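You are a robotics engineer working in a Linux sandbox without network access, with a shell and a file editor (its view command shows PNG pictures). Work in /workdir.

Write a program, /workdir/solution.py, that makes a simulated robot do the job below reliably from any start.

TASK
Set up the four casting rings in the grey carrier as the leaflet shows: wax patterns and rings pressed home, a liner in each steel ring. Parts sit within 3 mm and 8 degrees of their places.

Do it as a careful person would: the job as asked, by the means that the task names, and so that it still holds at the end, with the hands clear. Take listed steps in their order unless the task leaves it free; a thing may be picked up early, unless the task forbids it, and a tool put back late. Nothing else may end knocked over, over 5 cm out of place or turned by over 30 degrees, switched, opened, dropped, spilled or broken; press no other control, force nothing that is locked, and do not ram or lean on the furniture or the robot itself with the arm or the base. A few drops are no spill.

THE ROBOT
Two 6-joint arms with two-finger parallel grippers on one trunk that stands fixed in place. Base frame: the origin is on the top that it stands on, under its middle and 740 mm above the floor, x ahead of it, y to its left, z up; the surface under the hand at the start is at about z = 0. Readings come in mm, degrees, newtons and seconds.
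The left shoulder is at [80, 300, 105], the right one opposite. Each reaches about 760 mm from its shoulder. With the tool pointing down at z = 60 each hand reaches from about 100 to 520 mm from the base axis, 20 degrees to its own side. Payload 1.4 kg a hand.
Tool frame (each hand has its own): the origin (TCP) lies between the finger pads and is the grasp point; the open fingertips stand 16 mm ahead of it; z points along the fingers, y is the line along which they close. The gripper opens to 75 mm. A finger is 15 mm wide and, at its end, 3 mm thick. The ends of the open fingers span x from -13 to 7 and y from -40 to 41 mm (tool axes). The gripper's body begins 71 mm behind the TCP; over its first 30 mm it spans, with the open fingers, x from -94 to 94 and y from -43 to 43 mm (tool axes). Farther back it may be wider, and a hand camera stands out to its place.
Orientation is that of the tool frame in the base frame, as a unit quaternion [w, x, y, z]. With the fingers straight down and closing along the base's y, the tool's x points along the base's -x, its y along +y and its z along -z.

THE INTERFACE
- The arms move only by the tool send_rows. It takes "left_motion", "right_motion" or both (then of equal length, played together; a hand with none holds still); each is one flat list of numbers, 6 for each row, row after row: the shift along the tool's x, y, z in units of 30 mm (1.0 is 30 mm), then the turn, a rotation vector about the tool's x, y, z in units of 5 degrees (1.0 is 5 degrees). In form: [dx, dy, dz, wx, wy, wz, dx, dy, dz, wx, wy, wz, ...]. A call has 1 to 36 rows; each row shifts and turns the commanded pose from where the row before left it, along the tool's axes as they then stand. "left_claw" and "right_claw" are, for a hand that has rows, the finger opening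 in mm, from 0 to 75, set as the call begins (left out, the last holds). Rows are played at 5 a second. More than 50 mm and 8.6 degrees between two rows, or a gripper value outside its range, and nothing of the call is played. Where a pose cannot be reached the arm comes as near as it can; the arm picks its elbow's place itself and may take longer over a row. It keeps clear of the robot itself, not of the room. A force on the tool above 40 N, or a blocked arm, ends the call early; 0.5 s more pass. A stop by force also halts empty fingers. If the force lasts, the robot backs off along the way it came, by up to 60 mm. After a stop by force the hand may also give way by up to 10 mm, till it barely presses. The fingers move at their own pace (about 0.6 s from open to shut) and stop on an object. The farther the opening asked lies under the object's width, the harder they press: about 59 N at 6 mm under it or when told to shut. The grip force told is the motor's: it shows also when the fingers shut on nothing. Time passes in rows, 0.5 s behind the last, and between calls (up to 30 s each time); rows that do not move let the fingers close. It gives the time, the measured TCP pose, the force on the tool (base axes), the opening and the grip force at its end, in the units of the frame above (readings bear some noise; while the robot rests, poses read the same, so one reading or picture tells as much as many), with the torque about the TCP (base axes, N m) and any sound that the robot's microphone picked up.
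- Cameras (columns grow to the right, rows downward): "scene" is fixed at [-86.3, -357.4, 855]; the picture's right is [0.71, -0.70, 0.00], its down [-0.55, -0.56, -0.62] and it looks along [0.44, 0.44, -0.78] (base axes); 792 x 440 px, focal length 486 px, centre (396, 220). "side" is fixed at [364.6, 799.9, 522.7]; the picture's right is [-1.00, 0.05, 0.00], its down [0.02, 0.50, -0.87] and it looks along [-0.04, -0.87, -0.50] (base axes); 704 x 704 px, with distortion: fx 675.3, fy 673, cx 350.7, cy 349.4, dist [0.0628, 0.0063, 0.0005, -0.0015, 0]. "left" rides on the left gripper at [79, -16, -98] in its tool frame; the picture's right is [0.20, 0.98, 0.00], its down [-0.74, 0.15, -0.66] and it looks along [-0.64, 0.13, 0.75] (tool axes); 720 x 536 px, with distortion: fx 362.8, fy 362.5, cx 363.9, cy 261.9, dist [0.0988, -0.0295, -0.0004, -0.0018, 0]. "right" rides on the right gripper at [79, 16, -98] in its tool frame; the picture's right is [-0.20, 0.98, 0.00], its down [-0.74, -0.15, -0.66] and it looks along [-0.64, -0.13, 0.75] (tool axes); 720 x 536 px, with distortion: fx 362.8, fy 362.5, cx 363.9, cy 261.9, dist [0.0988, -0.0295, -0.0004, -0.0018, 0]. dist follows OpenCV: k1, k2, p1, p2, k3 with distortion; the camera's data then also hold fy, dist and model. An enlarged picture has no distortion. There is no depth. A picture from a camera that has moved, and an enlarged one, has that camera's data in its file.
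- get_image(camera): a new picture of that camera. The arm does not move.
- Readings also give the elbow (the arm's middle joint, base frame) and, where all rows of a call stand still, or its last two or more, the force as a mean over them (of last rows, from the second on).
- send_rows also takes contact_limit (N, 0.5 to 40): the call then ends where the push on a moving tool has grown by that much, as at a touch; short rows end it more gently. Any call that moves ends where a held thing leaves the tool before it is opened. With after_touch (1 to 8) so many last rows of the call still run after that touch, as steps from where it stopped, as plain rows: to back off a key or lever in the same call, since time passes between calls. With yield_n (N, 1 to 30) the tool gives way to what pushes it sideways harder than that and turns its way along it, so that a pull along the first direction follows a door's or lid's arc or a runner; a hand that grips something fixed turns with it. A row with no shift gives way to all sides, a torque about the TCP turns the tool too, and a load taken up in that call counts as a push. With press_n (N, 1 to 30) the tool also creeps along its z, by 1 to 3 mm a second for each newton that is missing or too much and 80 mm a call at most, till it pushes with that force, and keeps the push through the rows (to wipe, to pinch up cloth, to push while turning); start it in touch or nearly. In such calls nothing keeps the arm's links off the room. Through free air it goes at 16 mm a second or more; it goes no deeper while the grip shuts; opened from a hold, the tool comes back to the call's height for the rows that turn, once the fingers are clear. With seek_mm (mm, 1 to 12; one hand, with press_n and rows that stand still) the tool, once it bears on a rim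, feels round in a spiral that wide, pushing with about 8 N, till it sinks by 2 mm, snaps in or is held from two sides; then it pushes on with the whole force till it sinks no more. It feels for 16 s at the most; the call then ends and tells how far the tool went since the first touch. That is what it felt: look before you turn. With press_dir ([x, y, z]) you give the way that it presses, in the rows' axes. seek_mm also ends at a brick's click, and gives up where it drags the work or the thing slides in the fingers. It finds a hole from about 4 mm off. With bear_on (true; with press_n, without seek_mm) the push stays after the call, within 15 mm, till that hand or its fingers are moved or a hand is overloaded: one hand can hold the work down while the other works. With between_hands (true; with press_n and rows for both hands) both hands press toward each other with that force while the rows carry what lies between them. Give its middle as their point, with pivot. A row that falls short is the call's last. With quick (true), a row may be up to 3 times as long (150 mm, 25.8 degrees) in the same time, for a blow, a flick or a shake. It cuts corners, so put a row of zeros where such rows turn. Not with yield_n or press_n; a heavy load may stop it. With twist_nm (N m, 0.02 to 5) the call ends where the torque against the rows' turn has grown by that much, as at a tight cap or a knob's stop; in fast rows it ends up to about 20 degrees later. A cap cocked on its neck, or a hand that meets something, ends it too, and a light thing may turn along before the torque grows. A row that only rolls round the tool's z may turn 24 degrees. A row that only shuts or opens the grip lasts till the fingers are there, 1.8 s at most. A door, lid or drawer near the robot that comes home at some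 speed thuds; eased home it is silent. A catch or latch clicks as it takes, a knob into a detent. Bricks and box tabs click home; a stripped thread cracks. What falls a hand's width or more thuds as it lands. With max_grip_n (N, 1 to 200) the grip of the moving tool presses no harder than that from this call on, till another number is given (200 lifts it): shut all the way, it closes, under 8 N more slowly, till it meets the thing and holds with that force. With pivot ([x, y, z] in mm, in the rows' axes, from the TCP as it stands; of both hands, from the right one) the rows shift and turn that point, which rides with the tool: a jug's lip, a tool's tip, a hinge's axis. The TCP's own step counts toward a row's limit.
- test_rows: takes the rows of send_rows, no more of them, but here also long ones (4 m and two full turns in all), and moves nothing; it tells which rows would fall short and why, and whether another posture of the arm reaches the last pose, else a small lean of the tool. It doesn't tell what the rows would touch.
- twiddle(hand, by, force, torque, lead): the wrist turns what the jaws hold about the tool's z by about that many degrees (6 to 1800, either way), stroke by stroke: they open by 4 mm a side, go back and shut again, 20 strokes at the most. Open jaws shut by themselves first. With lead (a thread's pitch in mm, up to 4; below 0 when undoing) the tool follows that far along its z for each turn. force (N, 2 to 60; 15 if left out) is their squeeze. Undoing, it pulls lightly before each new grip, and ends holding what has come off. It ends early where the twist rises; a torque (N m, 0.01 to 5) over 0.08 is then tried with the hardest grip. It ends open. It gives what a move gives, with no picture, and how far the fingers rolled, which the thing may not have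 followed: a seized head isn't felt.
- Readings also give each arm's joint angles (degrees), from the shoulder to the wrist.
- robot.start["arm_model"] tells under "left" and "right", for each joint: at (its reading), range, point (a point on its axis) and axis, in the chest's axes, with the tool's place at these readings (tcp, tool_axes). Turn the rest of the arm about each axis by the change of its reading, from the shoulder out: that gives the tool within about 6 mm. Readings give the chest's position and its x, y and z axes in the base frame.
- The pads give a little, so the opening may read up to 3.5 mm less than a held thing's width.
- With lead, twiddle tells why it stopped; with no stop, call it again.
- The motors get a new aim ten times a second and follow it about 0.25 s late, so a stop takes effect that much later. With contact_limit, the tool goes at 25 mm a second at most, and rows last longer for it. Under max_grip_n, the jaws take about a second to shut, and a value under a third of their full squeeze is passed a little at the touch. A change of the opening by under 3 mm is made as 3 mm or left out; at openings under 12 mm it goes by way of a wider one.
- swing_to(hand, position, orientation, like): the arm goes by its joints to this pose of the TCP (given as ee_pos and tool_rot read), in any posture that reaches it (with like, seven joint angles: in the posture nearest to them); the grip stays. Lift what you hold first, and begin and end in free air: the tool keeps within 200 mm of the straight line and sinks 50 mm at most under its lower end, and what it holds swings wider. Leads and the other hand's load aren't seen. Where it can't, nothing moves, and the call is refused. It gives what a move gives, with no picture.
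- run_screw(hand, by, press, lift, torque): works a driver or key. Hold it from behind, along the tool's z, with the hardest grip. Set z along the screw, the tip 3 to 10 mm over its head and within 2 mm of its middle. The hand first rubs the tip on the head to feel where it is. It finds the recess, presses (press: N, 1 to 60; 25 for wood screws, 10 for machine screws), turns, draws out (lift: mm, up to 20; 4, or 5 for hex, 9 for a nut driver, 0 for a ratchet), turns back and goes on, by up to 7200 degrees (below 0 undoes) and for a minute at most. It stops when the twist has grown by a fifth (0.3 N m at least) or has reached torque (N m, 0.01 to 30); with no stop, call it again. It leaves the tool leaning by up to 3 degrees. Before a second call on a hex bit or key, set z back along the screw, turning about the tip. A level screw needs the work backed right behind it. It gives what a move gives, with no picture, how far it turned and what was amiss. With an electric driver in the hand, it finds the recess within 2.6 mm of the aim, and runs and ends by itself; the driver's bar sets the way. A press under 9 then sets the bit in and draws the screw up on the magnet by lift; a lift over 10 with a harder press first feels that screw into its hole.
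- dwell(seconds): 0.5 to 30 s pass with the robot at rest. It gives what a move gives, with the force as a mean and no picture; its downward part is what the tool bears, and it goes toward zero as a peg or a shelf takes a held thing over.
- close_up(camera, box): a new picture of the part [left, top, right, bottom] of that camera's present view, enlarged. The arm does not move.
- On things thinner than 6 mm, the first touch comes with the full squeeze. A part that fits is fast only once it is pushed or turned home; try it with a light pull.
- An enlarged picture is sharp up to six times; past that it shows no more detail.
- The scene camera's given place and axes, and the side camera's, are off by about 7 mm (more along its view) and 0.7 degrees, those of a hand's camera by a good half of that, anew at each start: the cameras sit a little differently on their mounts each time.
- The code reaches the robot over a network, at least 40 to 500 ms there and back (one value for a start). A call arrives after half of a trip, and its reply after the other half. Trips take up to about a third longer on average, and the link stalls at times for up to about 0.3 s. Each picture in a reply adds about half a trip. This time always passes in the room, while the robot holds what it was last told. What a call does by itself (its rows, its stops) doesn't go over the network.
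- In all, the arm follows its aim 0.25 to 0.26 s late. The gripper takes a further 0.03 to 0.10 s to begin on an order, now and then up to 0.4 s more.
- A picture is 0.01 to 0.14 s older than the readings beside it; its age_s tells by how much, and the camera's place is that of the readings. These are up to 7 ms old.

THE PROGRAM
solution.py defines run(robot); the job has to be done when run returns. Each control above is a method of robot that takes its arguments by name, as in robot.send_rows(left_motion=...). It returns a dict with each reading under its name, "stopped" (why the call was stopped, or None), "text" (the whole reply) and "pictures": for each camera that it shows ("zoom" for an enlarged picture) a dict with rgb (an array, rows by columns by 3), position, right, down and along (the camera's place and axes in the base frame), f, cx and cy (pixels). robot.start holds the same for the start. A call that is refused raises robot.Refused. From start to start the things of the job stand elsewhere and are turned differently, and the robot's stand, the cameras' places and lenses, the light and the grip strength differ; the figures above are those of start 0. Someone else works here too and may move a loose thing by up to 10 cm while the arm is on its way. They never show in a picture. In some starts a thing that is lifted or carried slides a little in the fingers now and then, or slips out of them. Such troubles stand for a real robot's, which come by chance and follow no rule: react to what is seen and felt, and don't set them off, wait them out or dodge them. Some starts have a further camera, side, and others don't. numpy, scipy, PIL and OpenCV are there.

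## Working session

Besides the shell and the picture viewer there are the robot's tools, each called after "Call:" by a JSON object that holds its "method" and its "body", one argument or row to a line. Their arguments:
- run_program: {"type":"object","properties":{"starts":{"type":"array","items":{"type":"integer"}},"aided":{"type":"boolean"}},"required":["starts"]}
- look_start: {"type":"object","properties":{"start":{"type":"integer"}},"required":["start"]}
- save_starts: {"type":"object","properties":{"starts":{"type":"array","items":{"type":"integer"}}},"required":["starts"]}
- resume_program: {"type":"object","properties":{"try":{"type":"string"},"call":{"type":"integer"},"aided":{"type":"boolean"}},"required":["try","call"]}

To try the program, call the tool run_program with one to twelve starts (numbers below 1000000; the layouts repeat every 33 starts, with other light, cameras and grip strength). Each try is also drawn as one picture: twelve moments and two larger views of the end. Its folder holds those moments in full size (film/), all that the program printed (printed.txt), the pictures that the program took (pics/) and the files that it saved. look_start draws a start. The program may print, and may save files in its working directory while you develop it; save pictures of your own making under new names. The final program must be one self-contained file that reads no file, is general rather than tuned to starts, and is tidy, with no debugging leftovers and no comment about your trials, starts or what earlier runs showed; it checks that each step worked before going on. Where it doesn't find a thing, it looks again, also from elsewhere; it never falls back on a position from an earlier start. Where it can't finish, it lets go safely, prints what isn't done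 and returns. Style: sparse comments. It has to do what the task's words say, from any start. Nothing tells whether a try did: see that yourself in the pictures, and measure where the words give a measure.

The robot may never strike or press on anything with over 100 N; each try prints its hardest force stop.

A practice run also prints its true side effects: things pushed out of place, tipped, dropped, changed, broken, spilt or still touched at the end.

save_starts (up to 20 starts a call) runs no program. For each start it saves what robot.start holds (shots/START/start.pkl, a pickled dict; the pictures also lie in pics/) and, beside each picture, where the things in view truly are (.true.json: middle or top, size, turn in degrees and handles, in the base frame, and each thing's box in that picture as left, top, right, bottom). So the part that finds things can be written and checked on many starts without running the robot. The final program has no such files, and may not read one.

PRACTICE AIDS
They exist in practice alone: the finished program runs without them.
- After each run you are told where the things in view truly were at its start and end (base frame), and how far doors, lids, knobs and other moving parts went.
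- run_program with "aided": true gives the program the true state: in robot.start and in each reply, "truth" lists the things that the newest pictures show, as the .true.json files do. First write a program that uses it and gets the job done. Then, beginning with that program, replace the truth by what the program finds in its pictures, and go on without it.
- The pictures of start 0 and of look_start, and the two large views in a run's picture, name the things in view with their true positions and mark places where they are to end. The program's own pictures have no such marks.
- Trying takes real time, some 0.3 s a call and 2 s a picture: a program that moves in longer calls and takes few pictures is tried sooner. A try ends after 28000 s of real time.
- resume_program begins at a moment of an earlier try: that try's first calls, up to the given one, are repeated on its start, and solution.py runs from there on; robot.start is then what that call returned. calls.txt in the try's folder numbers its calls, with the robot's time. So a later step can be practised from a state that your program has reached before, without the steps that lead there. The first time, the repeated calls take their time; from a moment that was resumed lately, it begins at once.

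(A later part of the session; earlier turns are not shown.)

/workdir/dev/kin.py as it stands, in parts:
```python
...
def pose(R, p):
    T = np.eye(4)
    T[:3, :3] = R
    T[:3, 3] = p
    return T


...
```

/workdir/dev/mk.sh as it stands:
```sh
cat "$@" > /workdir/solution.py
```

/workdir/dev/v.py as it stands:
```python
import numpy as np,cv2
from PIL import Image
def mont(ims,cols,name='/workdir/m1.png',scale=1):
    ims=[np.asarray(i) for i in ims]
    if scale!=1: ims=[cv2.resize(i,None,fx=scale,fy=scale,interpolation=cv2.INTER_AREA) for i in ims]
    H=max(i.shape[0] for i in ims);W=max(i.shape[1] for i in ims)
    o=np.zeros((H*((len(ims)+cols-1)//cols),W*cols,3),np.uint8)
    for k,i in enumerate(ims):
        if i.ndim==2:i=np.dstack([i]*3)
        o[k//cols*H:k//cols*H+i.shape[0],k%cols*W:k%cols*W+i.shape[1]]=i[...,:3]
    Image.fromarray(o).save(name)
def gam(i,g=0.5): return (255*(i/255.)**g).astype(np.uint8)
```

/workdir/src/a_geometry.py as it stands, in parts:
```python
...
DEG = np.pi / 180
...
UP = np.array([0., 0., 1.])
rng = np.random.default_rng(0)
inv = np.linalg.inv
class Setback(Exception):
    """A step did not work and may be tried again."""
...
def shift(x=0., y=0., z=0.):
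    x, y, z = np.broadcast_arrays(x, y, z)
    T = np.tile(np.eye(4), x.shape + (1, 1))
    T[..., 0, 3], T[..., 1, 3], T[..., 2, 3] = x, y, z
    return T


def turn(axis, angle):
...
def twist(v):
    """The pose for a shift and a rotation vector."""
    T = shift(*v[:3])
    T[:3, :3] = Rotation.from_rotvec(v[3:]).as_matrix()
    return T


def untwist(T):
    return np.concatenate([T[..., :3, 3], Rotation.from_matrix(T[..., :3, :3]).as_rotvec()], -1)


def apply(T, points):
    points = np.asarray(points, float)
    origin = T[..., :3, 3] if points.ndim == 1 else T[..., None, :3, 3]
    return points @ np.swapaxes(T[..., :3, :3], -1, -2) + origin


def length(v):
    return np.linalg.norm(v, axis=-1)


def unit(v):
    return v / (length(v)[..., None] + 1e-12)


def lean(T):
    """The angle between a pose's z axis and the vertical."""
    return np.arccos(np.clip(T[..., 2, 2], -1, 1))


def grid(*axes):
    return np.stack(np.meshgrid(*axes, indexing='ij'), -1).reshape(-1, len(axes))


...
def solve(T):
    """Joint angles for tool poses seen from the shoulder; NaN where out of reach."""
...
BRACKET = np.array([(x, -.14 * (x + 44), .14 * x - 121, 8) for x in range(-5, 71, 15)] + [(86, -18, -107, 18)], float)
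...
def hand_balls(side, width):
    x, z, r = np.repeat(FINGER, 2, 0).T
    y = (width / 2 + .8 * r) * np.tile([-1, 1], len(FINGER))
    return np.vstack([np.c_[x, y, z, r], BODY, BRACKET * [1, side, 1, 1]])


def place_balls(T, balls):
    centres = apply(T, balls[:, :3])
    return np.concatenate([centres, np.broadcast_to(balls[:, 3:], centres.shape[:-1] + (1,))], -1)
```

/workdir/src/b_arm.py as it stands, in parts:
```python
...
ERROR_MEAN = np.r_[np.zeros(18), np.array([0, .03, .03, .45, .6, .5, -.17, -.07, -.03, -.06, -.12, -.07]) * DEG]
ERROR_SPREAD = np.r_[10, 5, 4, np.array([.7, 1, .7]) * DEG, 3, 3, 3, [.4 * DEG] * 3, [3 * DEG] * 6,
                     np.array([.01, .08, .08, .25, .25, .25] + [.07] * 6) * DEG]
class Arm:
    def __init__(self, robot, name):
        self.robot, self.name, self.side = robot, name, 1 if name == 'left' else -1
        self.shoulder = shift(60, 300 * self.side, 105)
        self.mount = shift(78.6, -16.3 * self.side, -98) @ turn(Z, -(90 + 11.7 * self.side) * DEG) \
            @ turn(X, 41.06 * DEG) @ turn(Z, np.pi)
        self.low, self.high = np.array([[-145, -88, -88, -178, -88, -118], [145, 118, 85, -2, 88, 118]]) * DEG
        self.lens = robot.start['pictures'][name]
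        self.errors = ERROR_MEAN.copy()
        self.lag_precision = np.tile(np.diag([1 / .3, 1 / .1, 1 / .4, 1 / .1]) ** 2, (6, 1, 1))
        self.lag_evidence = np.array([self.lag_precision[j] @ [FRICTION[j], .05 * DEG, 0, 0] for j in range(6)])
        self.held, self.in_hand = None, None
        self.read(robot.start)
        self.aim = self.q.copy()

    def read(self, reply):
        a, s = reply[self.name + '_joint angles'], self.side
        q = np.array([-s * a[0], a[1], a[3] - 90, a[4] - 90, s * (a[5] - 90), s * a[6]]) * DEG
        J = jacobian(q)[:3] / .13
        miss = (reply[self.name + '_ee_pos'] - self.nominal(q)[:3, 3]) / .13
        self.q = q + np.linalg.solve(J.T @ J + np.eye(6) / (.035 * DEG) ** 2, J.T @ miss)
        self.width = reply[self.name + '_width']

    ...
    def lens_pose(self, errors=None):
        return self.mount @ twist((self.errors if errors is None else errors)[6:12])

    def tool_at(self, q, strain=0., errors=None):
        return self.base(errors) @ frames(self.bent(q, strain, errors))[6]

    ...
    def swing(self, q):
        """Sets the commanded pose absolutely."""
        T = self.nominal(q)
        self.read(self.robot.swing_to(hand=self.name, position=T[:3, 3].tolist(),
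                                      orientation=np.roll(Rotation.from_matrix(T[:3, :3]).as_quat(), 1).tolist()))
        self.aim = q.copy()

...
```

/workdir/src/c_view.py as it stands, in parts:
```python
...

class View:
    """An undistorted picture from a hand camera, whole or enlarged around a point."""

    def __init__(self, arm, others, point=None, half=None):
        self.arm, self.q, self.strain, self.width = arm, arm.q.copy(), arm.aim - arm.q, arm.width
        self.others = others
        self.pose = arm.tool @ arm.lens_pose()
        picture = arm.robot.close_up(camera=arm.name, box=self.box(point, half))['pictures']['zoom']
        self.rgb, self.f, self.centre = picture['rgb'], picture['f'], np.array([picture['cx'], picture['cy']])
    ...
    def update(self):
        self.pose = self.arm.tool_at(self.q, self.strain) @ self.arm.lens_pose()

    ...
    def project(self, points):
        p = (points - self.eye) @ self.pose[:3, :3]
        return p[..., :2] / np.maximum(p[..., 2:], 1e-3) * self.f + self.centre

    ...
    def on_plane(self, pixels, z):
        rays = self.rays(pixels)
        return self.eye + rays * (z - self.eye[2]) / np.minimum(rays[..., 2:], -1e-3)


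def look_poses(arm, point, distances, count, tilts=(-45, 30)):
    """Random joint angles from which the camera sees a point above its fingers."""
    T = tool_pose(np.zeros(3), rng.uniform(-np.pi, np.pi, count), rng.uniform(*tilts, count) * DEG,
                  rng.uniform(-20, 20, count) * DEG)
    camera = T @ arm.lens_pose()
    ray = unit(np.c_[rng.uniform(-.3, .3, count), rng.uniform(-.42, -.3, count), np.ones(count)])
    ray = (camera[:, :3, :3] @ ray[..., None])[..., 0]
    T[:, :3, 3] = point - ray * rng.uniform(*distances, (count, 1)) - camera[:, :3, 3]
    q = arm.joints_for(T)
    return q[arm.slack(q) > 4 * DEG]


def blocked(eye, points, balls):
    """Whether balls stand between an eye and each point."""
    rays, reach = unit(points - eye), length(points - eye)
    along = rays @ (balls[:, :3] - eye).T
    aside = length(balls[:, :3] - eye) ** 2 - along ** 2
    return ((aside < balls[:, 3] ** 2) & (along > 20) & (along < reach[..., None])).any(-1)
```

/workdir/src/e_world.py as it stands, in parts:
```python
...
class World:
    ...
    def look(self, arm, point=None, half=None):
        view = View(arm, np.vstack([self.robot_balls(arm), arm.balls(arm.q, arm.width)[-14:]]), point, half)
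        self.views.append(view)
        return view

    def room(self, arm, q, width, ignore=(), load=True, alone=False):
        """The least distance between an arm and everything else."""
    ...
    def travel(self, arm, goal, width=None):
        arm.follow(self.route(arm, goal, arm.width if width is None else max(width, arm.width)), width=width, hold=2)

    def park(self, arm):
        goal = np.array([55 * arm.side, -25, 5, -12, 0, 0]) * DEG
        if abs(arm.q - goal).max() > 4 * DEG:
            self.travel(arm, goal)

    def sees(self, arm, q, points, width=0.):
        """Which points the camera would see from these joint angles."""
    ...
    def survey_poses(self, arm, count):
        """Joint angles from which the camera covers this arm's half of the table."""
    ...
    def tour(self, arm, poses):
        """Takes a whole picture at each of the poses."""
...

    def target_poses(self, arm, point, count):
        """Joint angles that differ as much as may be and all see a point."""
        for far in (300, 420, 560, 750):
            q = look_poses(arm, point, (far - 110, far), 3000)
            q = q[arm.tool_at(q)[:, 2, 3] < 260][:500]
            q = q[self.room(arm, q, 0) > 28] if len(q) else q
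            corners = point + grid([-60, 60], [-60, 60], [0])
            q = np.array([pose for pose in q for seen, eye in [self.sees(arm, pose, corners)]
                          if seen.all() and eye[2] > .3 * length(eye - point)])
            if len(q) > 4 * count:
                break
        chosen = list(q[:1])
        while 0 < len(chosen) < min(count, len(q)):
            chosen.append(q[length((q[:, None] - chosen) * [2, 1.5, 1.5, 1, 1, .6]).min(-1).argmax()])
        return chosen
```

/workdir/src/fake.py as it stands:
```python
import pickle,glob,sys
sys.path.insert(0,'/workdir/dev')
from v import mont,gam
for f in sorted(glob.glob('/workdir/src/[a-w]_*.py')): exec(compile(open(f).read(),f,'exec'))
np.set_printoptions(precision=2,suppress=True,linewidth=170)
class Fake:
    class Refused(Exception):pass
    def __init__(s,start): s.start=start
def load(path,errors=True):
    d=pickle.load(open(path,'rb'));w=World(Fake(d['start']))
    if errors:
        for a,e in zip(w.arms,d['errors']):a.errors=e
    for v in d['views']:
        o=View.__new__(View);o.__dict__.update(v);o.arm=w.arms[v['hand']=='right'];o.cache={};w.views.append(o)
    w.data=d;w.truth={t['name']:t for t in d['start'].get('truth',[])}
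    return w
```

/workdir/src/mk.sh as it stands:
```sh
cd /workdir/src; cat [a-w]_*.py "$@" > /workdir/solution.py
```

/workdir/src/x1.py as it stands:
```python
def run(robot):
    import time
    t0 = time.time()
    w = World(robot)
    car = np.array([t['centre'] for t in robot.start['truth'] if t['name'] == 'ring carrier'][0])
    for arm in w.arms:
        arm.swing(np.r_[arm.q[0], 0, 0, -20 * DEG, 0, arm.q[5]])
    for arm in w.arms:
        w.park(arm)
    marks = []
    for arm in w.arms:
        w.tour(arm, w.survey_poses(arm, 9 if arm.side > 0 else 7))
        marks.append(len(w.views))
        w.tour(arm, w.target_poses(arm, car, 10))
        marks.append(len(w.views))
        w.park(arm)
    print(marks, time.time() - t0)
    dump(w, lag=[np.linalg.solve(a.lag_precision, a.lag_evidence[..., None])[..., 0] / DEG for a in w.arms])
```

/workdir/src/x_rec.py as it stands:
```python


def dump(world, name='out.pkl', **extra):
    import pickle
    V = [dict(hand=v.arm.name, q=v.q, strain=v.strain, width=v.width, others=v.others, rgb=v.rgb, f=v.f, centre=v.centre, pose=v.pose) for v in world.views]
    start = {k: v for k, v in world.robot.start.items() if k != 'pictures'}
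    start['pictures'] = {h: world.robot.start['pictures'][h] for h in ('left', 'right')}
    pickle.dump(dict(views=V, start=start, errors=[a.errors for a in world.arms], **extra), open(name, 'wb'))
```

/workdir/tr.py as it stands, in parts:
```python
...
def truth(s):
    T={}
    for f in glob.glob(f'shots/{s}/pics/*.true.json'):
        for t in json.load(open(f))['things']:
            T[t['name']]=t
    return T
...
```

View /workdir/m1.png

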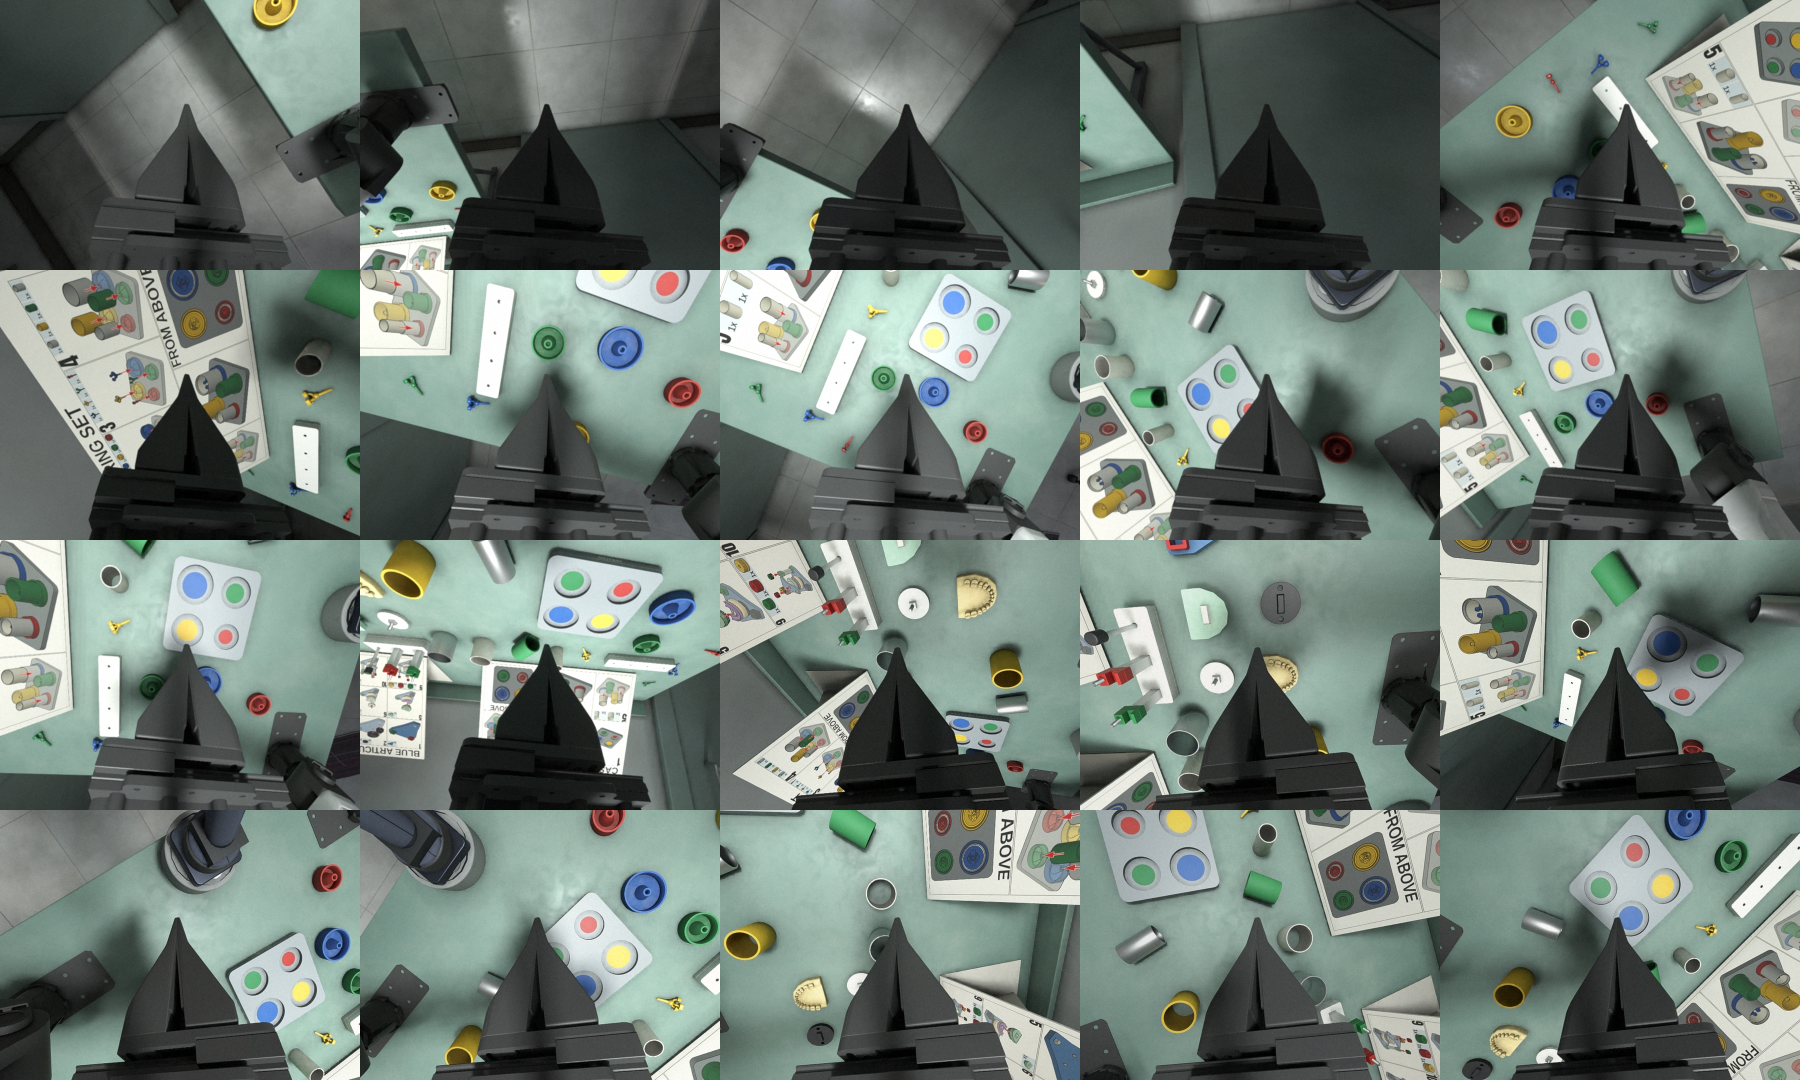

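```bash
cd /workdir/src; python3 - <<'E'
s=open('c_view.py').read()
s=s.replace('''

def look_poses(''','''
    def sample(self, image, pixels):
        size = np.array(self.rgb.shape[1::-1])
        x, y = np.moveaxis(np.clip((pixels + .5) * image.shape[1] / size[0], 0,
                                   np.array(image.shape[1::-1]) - 1).astype(int), -1, 0)
        return image[y, x]

    def cached(self, key, make):
        if key not in self.cache:
            self.cache[key] = make()
        return self.cache[key]

    def screens(self):
        """The robot's balls that may stand in the picture."""
        hand = place_balls(self.pose @ inv(self.arm.lens_pose()), hand_balls(self.arm.side, self.width))
        return np.vstack([hand[:-len(BRACKET)], self.others])

    def clear(self):
        """The pixels that show no part of the robot."""
        def make():
            mask = np.ones(self.rgb.shape[:2], np.uint8)
            balls = self.screens()
            depth = (balls[:, :3] - self.eye) @ self.pose[:3, 2]
            for ball, d in zip(balls[depth > 25], depth[depth > 25]):
                radius = (ball[3] + 3) * self.f / d * (length(ball[:3] - self.eye) / d) ** .7
                cv2.circle(mask, np.clip(self.project(ball[:3]), -1e4, 1e4).astype(int).tolist(), int(radius), 0, -1)
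            mask[:2] = mask[-2:] = mask[:, :2] = mask[:, -2:] = 0
            return mask > 0
        return self.cached('clear', make)

    def chroma(self):
        """Log ratios of red and blue to green."""
        level = np.log(cv2.GaussianBlur(self.rgb.astype(np.float32), (0, 0), .8) + 3)
        return level[..., ::2] - level[..., 1:2]

    def colour(self, name):
        def make():
            u, v = np.moveaxis(self.chroma() - self.arm.cast, -1, 0)
            lit = self.rgb.max(-1) > 22
            table = np.hypot(u - TABLE_CHROMA[0], v - TABLE_CHROMA[1]) < .085
            return lit & {'red': (u > .42) & (v > -.4), 'yellow': (v < -.42) & (u > -.15) & (u < .45),
                          'green': (u < -.42) & (v < -.19), 'blue': (u < -.17) & (v > .2), 'table': table,
                          'grey': ~table & (np.hypot(u, v) < .3)}[name]
        return self.cached(name, make)

    def edges(self, blur):
        """Edge direction (as a doubled angle) and saturated strength, at a scale in pixels."""
        scale = max(1, 2 ** int(round(np.log2(blur / 1.3))))

        def make():
            small = cv2.resize(self.rgb, None, fx=1 / scale, fy=1 / scale, interpolation=cv2.INTER_AREA)
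            level = np.log(cv2.GaussianBlur(small.astype(np.float32), (0, 0), 1.1) + 20)
            gy, gx = np.gradient(level, axis=(0, 1))
            xx, xy, yy = (gx * gx).sum(-1), (gx * gy).sum(-1), (gy * gy).sum(-1)
            return np.stack([xx - yy, 2 * xy], -1) / (xx + yy + .035 ** 2)[..., None]
        return self.cached(scale, make)

    def normals(self, points, tangents):
        pixels = self.project(points)
        return pixels, unit(self.project(points + .1 * tangents) - pixels)[..., ::-1] * [1, -1]

    def nearest_edges(self, pixels, normals, window):
        """Along each normal, the offset to the best edge within a window, and whether there is one."""
        blur = np.clip(window / 4, .6, 3)
        t = np.arange(-np.ceil(window + 2 * blur), np.ceil(window + 2 * blur) + .1, .5)
        image = self.cached('float', lambda: self.rgb.astype(np.float32))
        along = normals[:, ::-1] * [1, -1]
        profile = 0
        for aside in (-1.5, 0, 1.5):
            at = (pixels[:, None] + aside * along[:, None] + t[:, None] * normals[:, None]).astype(np.float32)
            profile = profile + cv2.remap(image, at, None, cv2.INTER_LINEAR, borderMode=cv2.BORDER_REPLICATE) / 3
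        slope = length(ndimage.gaussian_filter1d(profile, 2 * blur, axis=1, order=1)) * 2
        slope /= profile.mean((1, 2))[:, None] + 30
        a, b, c = slope[:, :-2], slope[:, 1:-1], slope[:, 2:]
        worth = np.sqrt(b) * (b > a) * (b >= c) * (b > .018) * np.maximum(1 - (t[1:-1] / window) ** 2, 0)
        rows, k = np.arange(len(t) and len(pixels)), worth.argmax(1)
        a, b, c = a[rows, k], b[rows, k], c[rows, k]
        return t[k + 1] + .25 * (a - c) / np.minimum(a - 2 * b + c, -1e-9), worth[rows, k] > 0


def look_poses(''')
s=s.replace('np.arange(len(t) and len(pixels))','np.arange(len(pixels))')
s=s.replace('''class View:''','''TABLE_CHROMA = np.array([-.23, -.09])


class View:''')
open('c_view.py','w').write(s)
s=open('b_arm.py').read()
s=s.replace("        self.errors = ERROR_MEAN.copy()\n","        self.errors, self.cast = ERROR_MEAN.copy(), np.zeros(2, np.float32)\n")
open('b_arm.py','w').write(s)
E
cat > d_shapes.py <<'E'


# ---------------------------------------------------------------- shapes and how they are fitted to pictures

class Shape:
    """Edges and solids of a thing in its own frame, whose z axis points up once it is in place."""

    def __init__(self, circles=(), walls=(), spheres=(), lines=(), solids=(), probes=()):
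        self.circles, self.walls, self.spheres, self.lines = circles, walls, spheres, lines
        self.solids, self.probes = np.array(solids, float).reshape(-1, 4), probes
        if len(solids):
            self.radius, self.height = self.solids[:, 1].max(), self.solids[:, 3].max()
            r = min(self.radius, self.height / 2)
            self.balls = np.array([(0, 0, z, self.radius + .25 * r) for z in (r, self.height - r)])

    def contains(self, points, grow):
        r, z = length(points[..., :2])[..., None], points[..., 2:]
        inner, outer, bottom, top = self.solids.T
        return ((r > inner - grow) & (r < outer + grow) & (z > bottom - grow) & (z < top + grow)).any(-1)

    def outline(self, eye, spacing):
        """Points and tangents of the edges that can be seen from an eye."""
        points, tangents, lines = [], [], list(self.lines)
        rounds = [(np.array([x, y, z]), r, np.eye(3)) for x, y, z, r in self.circles]
        for z, r in self.spheres:
            a = unit(np.cross(eye - z * UP, UP))
            rounds.append((z * UP, r, np.array([a, np.cross(unit(eye - z * UP), a)])))
        for centre, r, axes in rounds:
            count = max(16, int(2 * np.pi * r / spacing))
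            angle = np.arange(count)[:, None] * 2 * np.pi / count
            points.append(centre + r * (np.cos(angle) * axes[0] + np.sin(angle) * axes[1]))
            tangents.append(np.cos(angle) * axes[1] - np.sin(angle) * axes[0])
        for r0, z0, r1, z1 in self.walls:
            cosine = (r0 + (r1 - r0) * (eye[2] - z0) / (z1 - z0)) / length(eye[:2])
            for s in (-1, 1) * int(abs(cosine) < 1):
                angle = np.arctan2(eye[1], eye[0]) + s * np.arccos(cosine)
                out = np.array([np.cos(angle), np.sin(angle), 0])
                lines.append((r0 * out + z0 * UP, r1 * out + z1 * UP))
        for a, b in lines:
            span = np.subtract(b, a)
            count = max(8, int(length(span) / spacing))
            points.append(a + span * (np.arange(count)[:, None] + .5) / count)
            tangents.append(np.tile(unit(span), (count, 1)))
        points, tangents = np.vstack(points), np.vstack(tangents)
        rays = points[:, None] + unit(eye - points)[:, None] * np.arange(.5, 70, .5)[:, None]
        seen = ~self.contains(rays, -.1).any(-1)
        return points[seen], tangents[seen]


def visible_outline(view, shape, T, spacing, screens=()):
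    points, tangents = shape.outline(apply(inv(T), view.eye), spacing)
    world = apply(T, points)
    pixels = view.project(world)
    seen = ((pixels > 3) & (pixels < np.array(view.rgb.shape[1::-1]) - 4)).all(-1) & (world[:, 2] > -4)
    seen &= ~blocked(view.eye, world, view.screens() + [0, 0, 0, 1])
    for part in screens:
        middle = apply(part.pose, part.shape.height / 2 * UP)
        near = seen & blocked(view.eye, world + 40 * unit(world - view.eye), np.r_[middle, 42][None])
        rays = unit(view.eye - world[near])
        steps = np.maximum(((middle - world[near]) * rays).sum(-1)[:, None] + np.arange(-40, 40, 1.5), 2)
        marched = apply(inv(part.pose), (world[near, None] + rays[:, None] * steps[..., None]).reshape(-1, 3))
        seen[near] = ~part.shape.contains(marched, .5).reshape(steps.shape).any(-1)
    return points[seen], tangents[seen]


def nudged(T, x):
    """A pose shifted and turned about its own origin, in the room's axes."""
    return shift(*T[:3, 3]) @ twist(x) @ shift(*-T[:3, 3]) @ T


def fit(views, shape, T, spread, windows, spacing=2., screens=()):
    """Pulls a shape's outline onto the nearest edges. Gives its pose and the share of the outline that matches."""
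    start, x, spread = T, np.zeros(6), np.asarray(spread, float)
    for window in windows:
        T, matches, total = nudged(start, x), [], 0
        for view in views:
            points, tangents = visible_outline(view, shape, T, spacing, screens)
            if len(points) < 8:
                continue
            pixel = length(T[:3, 3] - view.eye) / view.f
            pixels, normals = view.normals(apply(T, points), tangents @ T[:3, :3].T)
            offset, found = view.nearest_edges(pixels, normals, max(window / pixel, 1.8))
            noise = max(window / pixel, 1.8) / 3.5
            matches.append((view, points[found], pixels[found] + offset[found, None] * normals[found],
                            normals[found] / noise))
            total += len(points)
        if sum(len(m[1]) for m in matches) < 8:
            return start, 0.

        def misses(x):
            T = nudged(start, x)
            return np.concatenate([((view.project(apply(T, points)) - edges) * normals).sum(-1)
                                   for view, points, edges, normals in matches])

        for _ in range(4):
            miss = misses(x)
            J = np.array([misses(x + step) - miss for step in np.diag(spread) * 1e-3]).T * 1e3
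            weighted = J.T * .25 / (1 + miss ** 2)
            x = x - spread * np.linalg.solve(weighted @ J + np.eye(6), weighted @ miss + x / spread)
    return nudged(start, x), (abs(misses(x)) < 1.5).sum() / total


COLOURS = ('red', 'green', 'yellow', 'blue')
POCKETS = dict(zip(COLOURS, [(-37, -35), (37, -35), (-37, 35), (37, 35)]))
DISC_RADII = dict(zip(COLOURS, (12.92, 15.92, 18.43, 20.9)))
POCKET_FLOOR = 8.4
DISCS = Shape(circles=[(*POCKETS[c], POCKET_FLOOR, DISC_RADII[c]) for c in COLOURS])


def find_discs(view):
    """The carrier's pose by its four coloured discs, as this view alone gives it, or None."""
    blobs = {}
    for c in COLOURS:
        count, _, stats, centres = cv2.connectedComponentsWithStats((view.colour(c) & view.clear()).astype(np.uint8))
        places = view.on_plane(centres[1:], POCKET_FLOOR)
        depth = (places - view.eye) @ view.pose[:3, 2]
        area = stats[1:, 4] * (depth / view.f) ** 2 * depth / (view.eye[2] - POCKET_FLOOR)
        sized = abs(np.log(np.maximum(area, 1) / (np.pi * DISC_RADII[c] ** 2))) < .75
        blobs[c] = list(centres[1:][sized])
    model = np.array([(*POCKETS[c], POCKET_FLOOR) for c in COLOURS])
    for pixels in itertools.islice(itertools.product(*blobs.values()), 2000):
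        places = view.on_plane(np.array(pixels), POCKET_FLOOR)
        a, b = (model[:, :2] @ [1, 1j]), (places - places.mean(0))[:, :2] @ [1, 1j]
        ratio = b @ a.conj() / (a @ a.conj())
        if abs(b - ratio * a).max() > 9 or abs(abs(ratio) - 1) > .25:
            continue
        start = shift(*places.mean(0)[:2]) @ turn(Z, np.angle(ratio))
        spread = np.array([30, 30, 30, .1, .1, .1])
        x = least_squares(lambda x: np.r_[(view.project(apply(nudged(start, x * spread), model)) - pixels).ravel(), x],
                          np.zeros(6)).x
        T, share = fit([view], DISCS, nudged(start, x * spread), spread, (3, 2, 1.2, .6))
        if share > .8 and lean(T) < 15 * DEG:
            return T
    return None


def calibrate(arms, sightings):
    """Finds both arms' errors and the carrier's place from (view, carrier as the camera saw it) pairs."""
    guess = sightings[0][0].pose @ sightings[0][1]
    guess = shift(*guess[:2, 3]) @ turn(Z, np.arctan2(guess[1, 0], guess[0, 0]))
    groups = [[s for s in sightings if s[0].arm is arm] for arm in arms]
    size = len(ERROR_MEAN)

    def unpack(x):
        return ERROR_MEAN + x[3:].reshape(2, size) * ERROR_SPREAD, guess @ shift(*x[:2] * 10) @ turn(Z, x[2] * DEG)

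    def misses(x):
        errors, carrier = unpack(x)
        out = []
        for arm, e, group in zip(arms, errors, groups):
            if group:
                q, strain, seen = (np.array(a) for a in zip(*[(v.q, v.strain, T) for v, T in group]))
                miss = untwist(inv(carrier) @ arm.tool_at(q, strain, e) @ arm.lens_pose(e) @ seen)
                far = np.maximum(length(seen[:, :3, 3]) / 250, 1)[:, None]
                out.append(miss / (np.array([.4, .4, .4, .15 * DEG, .15 * DEG, .12 * DEG]) * far ** 1.5))
        return np.vstack(out)

    x, weights = np.zeros(3 + 2 * size), 1.
    for softness in (30, 10, 4, 3, 3):
        x = least_squares(lambda x: np.r_[(misses(x) * weights).ravel(), x[3:]], x, max_nfev=4).x
        weights = 1 / np.sqrt(1 + (length(misses(x))[:, None] / softness) ** 2 / 2)
    errors, carrier = unpack(x)
    for arm, e in zip(arms, errors):
        arm.errors = e
    return carrier, length(misses(x))
E
python3 - <<'E'
s=open('/workdir/src/e_world.py').read()
a=s.index("        for far in (300");b=s.index("        chosen = list(q[:1])")
s=s[:a]+'''        corners, q = point + grid([-50, 50], [-50, 50], [0]), np.zeros((0, 6))
        for far in (300, 300, 400, 520, 700):
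            more = look_poses(arm, point, (.65 * far, far), 4000)
            more = more[arm.tool_at(more)[:, 2, 3] < 280][:500]
            q = np.vstack([q] + [pose for pose in more[self.room(arm, more, 0) > 28]
                                 for seen, eye in [self.sees(arm, pose, corners)]
                                 if seen.all() and eye[2] > .3 * length(eye - point)])
            if len(q) > 4 * count:
                break
'''+s[b:]
s+='''
    def balance(self):
        """Takes each camera's colour cast from the table."""
        points = grid(np.arange(120, 430, 10), np.arange(-280, 300, 10), [0.])
        for arm in self.arms:
            samples = [view.sample(view.chroma(), pixels)[view.sample(view.clear(), pixels)]
                       for view in self.views if view.arm is arm for pixels in [view.project(points)]]
            if samples:
                arm.cast = (np.median(np.vstack(samples), 0) - TABLE_CHROMA).astype(np.float32)
        for view in self.views:
            view.cache = {}
'''
open('/workdir/src/e_world.py','w').write(s)
E
cat > /tmp/t.py <<'E'
exec(open('/workdir/src/fake.py').read())
import time
for s in (0,7,10,25):
    w=load(f'/workdir/runs/014_start{s}/out.pkl');w.balance();t=time.time()
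    S=[(v,inv(v.pose)@T) for v in w.views for T in [find_discs(v)] if T is not None]
    print(s,[a.cast for a in w.arms],[w.views.index(v) for v,_ in S],time.time()-t)
    car,m=calibrate(w.arms,S);print(car[:2,3],np.arctan2(car[1,0],car[0,0])/DEG,w.truth['ring carrier']['centre'],w.truth['ring carrier']['yaw'],time.time()-t);print(m)
    for a in w.arms:print(a.errors/np.r_[1,1,1,[DEG]*3,1,1,1,[DEG]*21])
    if s==0:
        o=[]
        for v in w.views[4:12]+w.views[19:23]:
            i=v.rgb//3
            for n,c in dict(red=(255,0,0),green=(0,255,0),yellow=(255,255,0),blue=(0,0,255),table=(0,110,110),grey=(200,200,200)).items(): i[v.colour(n)]=c
            i[~v.clear()]//=3;o.append(i)
        mont(o,4,scale=.6)
E
python3 /tmp/t.py
```

```text
0 [array([0.06, 0.02], dtype=float32), array([0.06, 0.02], dtype=float32)] [7, 10, 11, 17, 18, 21, 25, 26, 27, 28, 29, 30, 31, 32, 33, 34] 3.5663509368896484
[263.98  16.04] -94.34704367189985 [255.0, 19.0, 7.0] -95.0 5.196810483932495
[1.75 2.57 1.07 1.32 0.77 1.02 1.13 0.69 1.26 2.7  0.94 0.96 1.4  3.69 1.29 1.54]
[ 0.52  3.67  0.89 -0.07 -0.72  0.   -3.13 -0.5  -1.95  0.23  0.07  0.19  0.02  1.78 -2.74 -0.04 -0.44  1.76 -0.    0.02  0.02  0.49  0.6   0.5  -0.18 -0.05  0.01 -0.05
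 -0.13 -0.07]
[-0.52 -3.67  0.39 -0.23 -1.16  0.03  0.51 -0.14  0.05  0.14  0.46  0.39  0.5   0.63 -0.37 -3.01 -0.42 -0.7  -0.    0.06  0.04  0.2   0.82  0.5  -0.17 -0.06 -0.03 -0.07
 -0.09 -0.09]
7 [array([0.02, 0.06], dtype=float32), array([-0.01,  0.1 ], dtype=float32)] [7, 9, 11, 12, 14, 15, 16, 20, 22, 26, 29, 30, 32, 33, 34, 35] 3.3229401111602783
[294.02  10.75] -89.50292989864289 [299.0, 10.0, 7.0] -90.0 4.887960910797119
[0.73 0.96 1.   1.15 0.84 0.78 0.62 0.43 0.24 0.58 0.7  0.79 0.4  0.59 1.01 1.08]
[ 1.2   1.63  0.04  0.11 -1.57  0.05  2.81  3.68 -0.98 -0.38 -0.03 -0.13  0.87  1.32  0.04  1.92 -1.66 -1.94 -0.    0.01  0.03  0.46  0.67  0.5  -0.19 -0.06 -0.06 -0.06
 -0.05 -0.06]
[-1.2  -1.63  0.25 -0.13 -1.41  0.01  2.44 -1.37 -4.57 -0.11  0.2   0.02  0.25  0.71  0.45 -0.76  0.9   0.75 -0.    0.03  0.04  0.41  0.64  0.5  -0.18 -0.07 -0.05 -0.05
 -0.07 -0.03]
10 [array([0.03, 0.06], dtype=float32), array([0.  , 0.07], dtype=float32)] [6, 17, 18, 19, 24, 25] 2.2493906021118164
[272.86 188.78] -95.02435806348765 [270.0, 192.0, 7.0] -94.0 4.133785247802734
[0.13 4.9  1.96 6.18 2.08 0.56]
[-3.55 -0.49 -1.3  -0.02 -0.19 -0.1   0.46 -0.35  0.57  0.07 -0.05 -0.03 -1.8  -2.03 -0.24 -3.3  -1.17 -1.59  0.    0.02  0.03  0.44  0.6   0.5  -0.17 -0.07 -0.03 -0.06
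 -0.12 -0.07]
[ 3.55  0.49 -2.08  0.31 -0.88 -0.09 -1.51 -3.09 -0.44  0.14 -0.04  0.   -1.6   0.65 -0.84  4.34 -1.35  1.08 -0.    0.05  0.03  0.36  0.61  0.5  -0.21  0.22 -0.37  0.17
 -0.11 -0.06]
25 [array([ 0.04, -0.  ], dtype=float32), array([0.03, 0.03], dtype=float32)] [0] 2.059643030166626
[251.83 458.61] -106.56918164587448 [256.0, 449.0, 7.0] -109.0 2.636596202850342
[0.06]
[-0.    0.   -0.83 -0.06 -0.07  0.    0.1  -0.07  0.45  0.03 -0.01 -0.01  0.    0.83  1.31 -0.75 -0.81 -0.46  0.    0.03  0.03  0.45  0.6   0.5  -0.17 -0.07 -0.03 -0.06
 -0.12 -0.07]
[ 0.    0.    0.    0.    0.    0.    0.    0.    0.    0.    0.    0.    0.    0.    0.    0.    0.    0.    0.    0.03  0.03  0.45  0.6   0.5  -0.17 -0.07 -0.03 -0.06
 -0.12 -0.07]
```

View /workdir/m1.png

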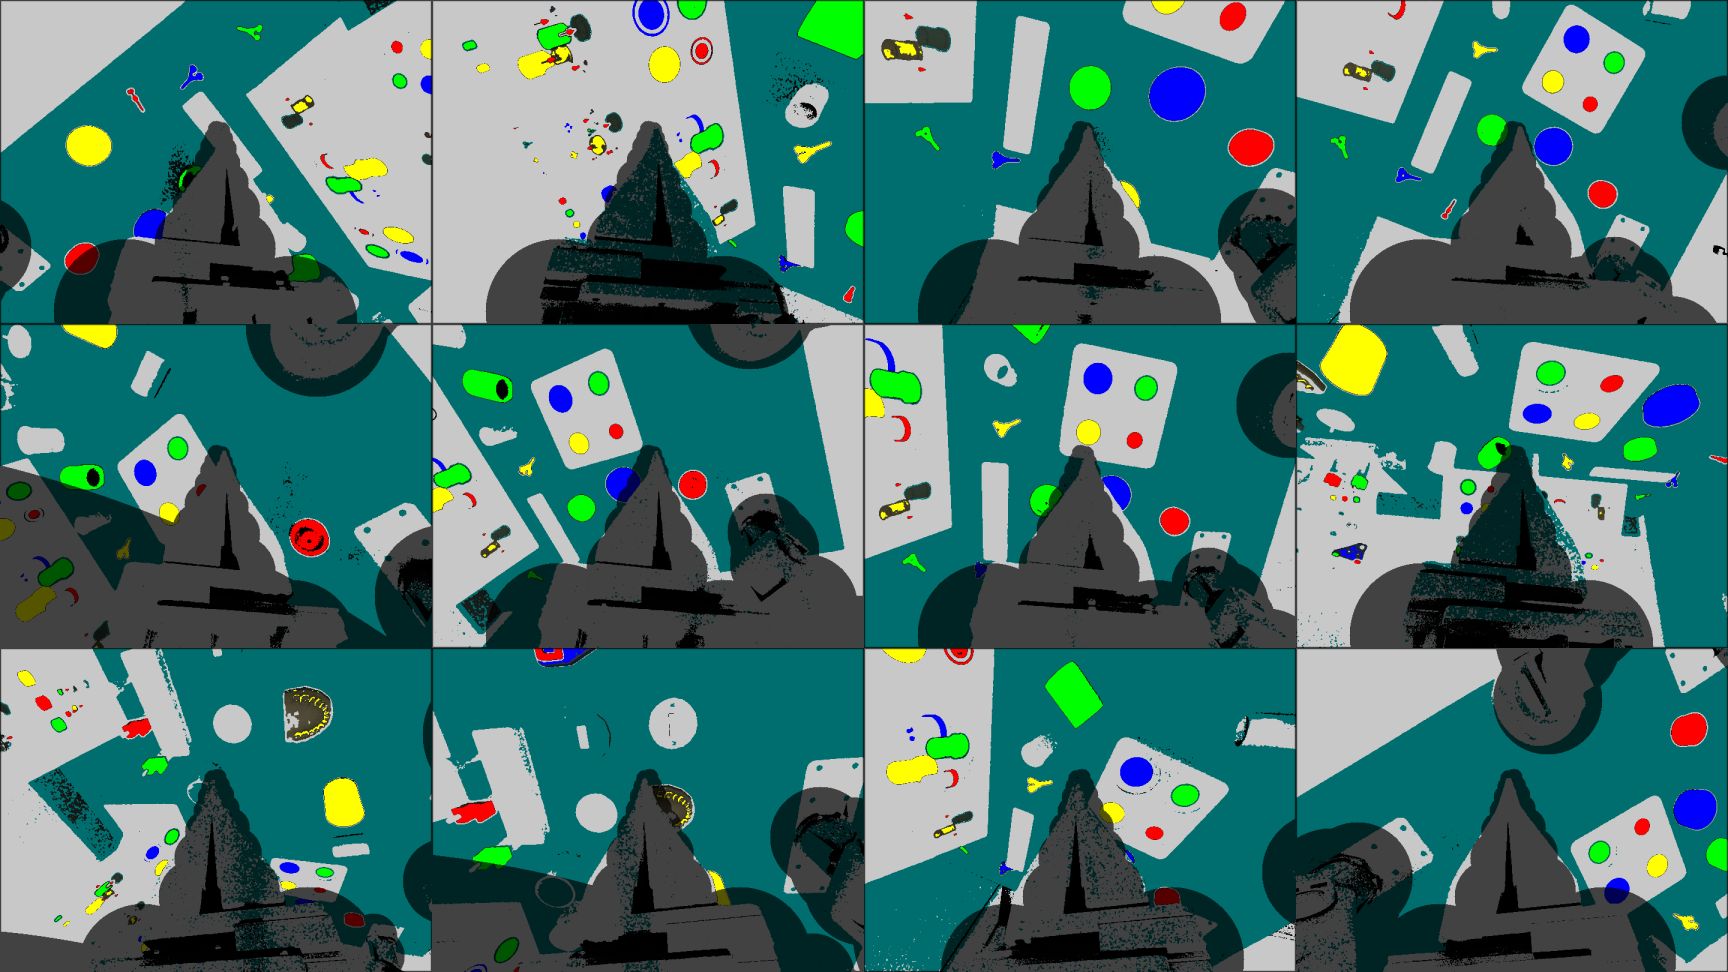

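```bash
cd /workdir/src; cat >> e_world.py <<'E'

    def sight_carrier(self, views):
        return [(view, inv(view.pose) @ T) for view in views for T in [find_discs(view)] if T is not None]

    def get_bearings(self):
        """Looks over the whole table and calibrates both arms on the carrier. Gives the carrier's pose."""
        for arm in self.arms:
            arm.swing(np.r_[arm.q[0], 0, 0, -20 * DEG, 0, arm.q[5]])
        for arm in self.arms:
            self.park(arm)
        for _ in range(3):
            self.views = []
            for arm in self.arms:
                self.tour(arm, self.survey_poses(arm, 10 if arm.side > 0 else 7))
                self.park(arm)
            self.balance()
            sightings = self.sight_carrier(self.views)
            if not sightings:
                continue
            carrier, misses = calibrate(self.arms, sightings)
            for arm in self.arms:
                taken = []
                for count in (3, 8, 4, 4):
                    if sum(view.arm is arm for view, _ in sightings) < 11 or len(taken) < 8:
                        poses = self.target_poses(arm, carrier[:3, 3], count, taken)
                        sightings += self.sight_carrier(self.tour(arm, poses))
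                        carrier, misses = calibrate(self.arms, sightings)
                        taken += poses
                self.park(arm)
            if len(misses) > 9 and np.percentile(misses, 80) < 5:
                for view in self.views:
                    view.update()
                return carrier
        raise Setback('the carrier was not found')
E
python3 - <<'E'
s=open('/workdir/src/e_world.py').read()
s=s.replace("def target_poses(self, arm, point, count):","def target_poses(self, arm, point, count, taken):")
a=s.index("        chosen = list(q[:1])");b=s.index("    def balance")
s=s[:a]+'''        chosen = []
        for _ in range(min(count, len(q))):
            others = np.array(taken + chosen or [arm.q])
            chosen.append(q[length((q[:, None] - others) * [2, 1.5, 1.5, 1, 1, .6]).min(-1).argmax()])
        return chosen

'''+s[b:]
s=s.replace("corners, q = point + grid([-50, 50], [-50, 50], [0])","corners, q = point + grid([-60, 0, 60], [-60, 0, 60], [0])")
open('/workdir/src/e_world.py','w').write(s)
s=open('/workdir/src/c_view.py').read()
s=s.replace("rng.uniform(-.3, .3, count), rng.uniform(-.42, -.3, count)","rng.uniform(-.5, .5, count), rng.uniform(-.45, -.25, count)")
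s=s.replace("radius = (ball[3] + 3)","radius = (1.2 * ball[3] + 2)")
open('/workdir/src/c_view.py','w').write(s)
E
cat > x1.py <<'E'


def run(robot):
    import time
    t0 = time.time()
    w = World(robot)
    carrier = w.get_bearings()
    n = len(w.views)
    T = {t['name']: np.array(t['centre']) for t in robot.start['truth']}
    off = np.r_[(carrier[:3, 3] - T['ring carrier'])[:2], 0]
    tags = []
    for arm in w.arms:
        for name, p in T.items():
            if (p[1] > -40) != (arm.side > 0) or 'post' in name or 'pin' in name or 'carrier' in name:
                continue
            p = p + off
            if 'wax' not in name and robot.start['truth'][0]['centre'][1] > 100:
                continue
            q = look_poses(arm, p, (150, 250), 6000)
            q = q[w.room(arm, q, 0) > 12]
            q = [a for a in q[:400] if w.sees(arm, a, p + grid([-25, 25], [-25, 25], [0]))[0].all()]
            if not q:
                continue
            q = np.array(q)
            d = unit((arm.tool_at(q) @ arm.lens_pose())[:, :3, 3] - p)
            ks = [d[:, 2].argmax()]
            for _ in range(3 if 'wax' in name else 1):
                ks.append((d @ d[ks].T).max(1).argmin())
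            for k in ks:
                try:
                    w.travel(arm, q[k])
                    w.look(arm, p, 24 if 'wax' in name else 45)
                    tags.append(name)
                except Setback as e:
                    print(e)
        w.park(arm)
    print(n, time.time() - t0)
    dump(w, n=n, tags=tags, carrier=carrier)
E
sh mk.sh x_rec.py x1.py
```

```text
(no output)
```

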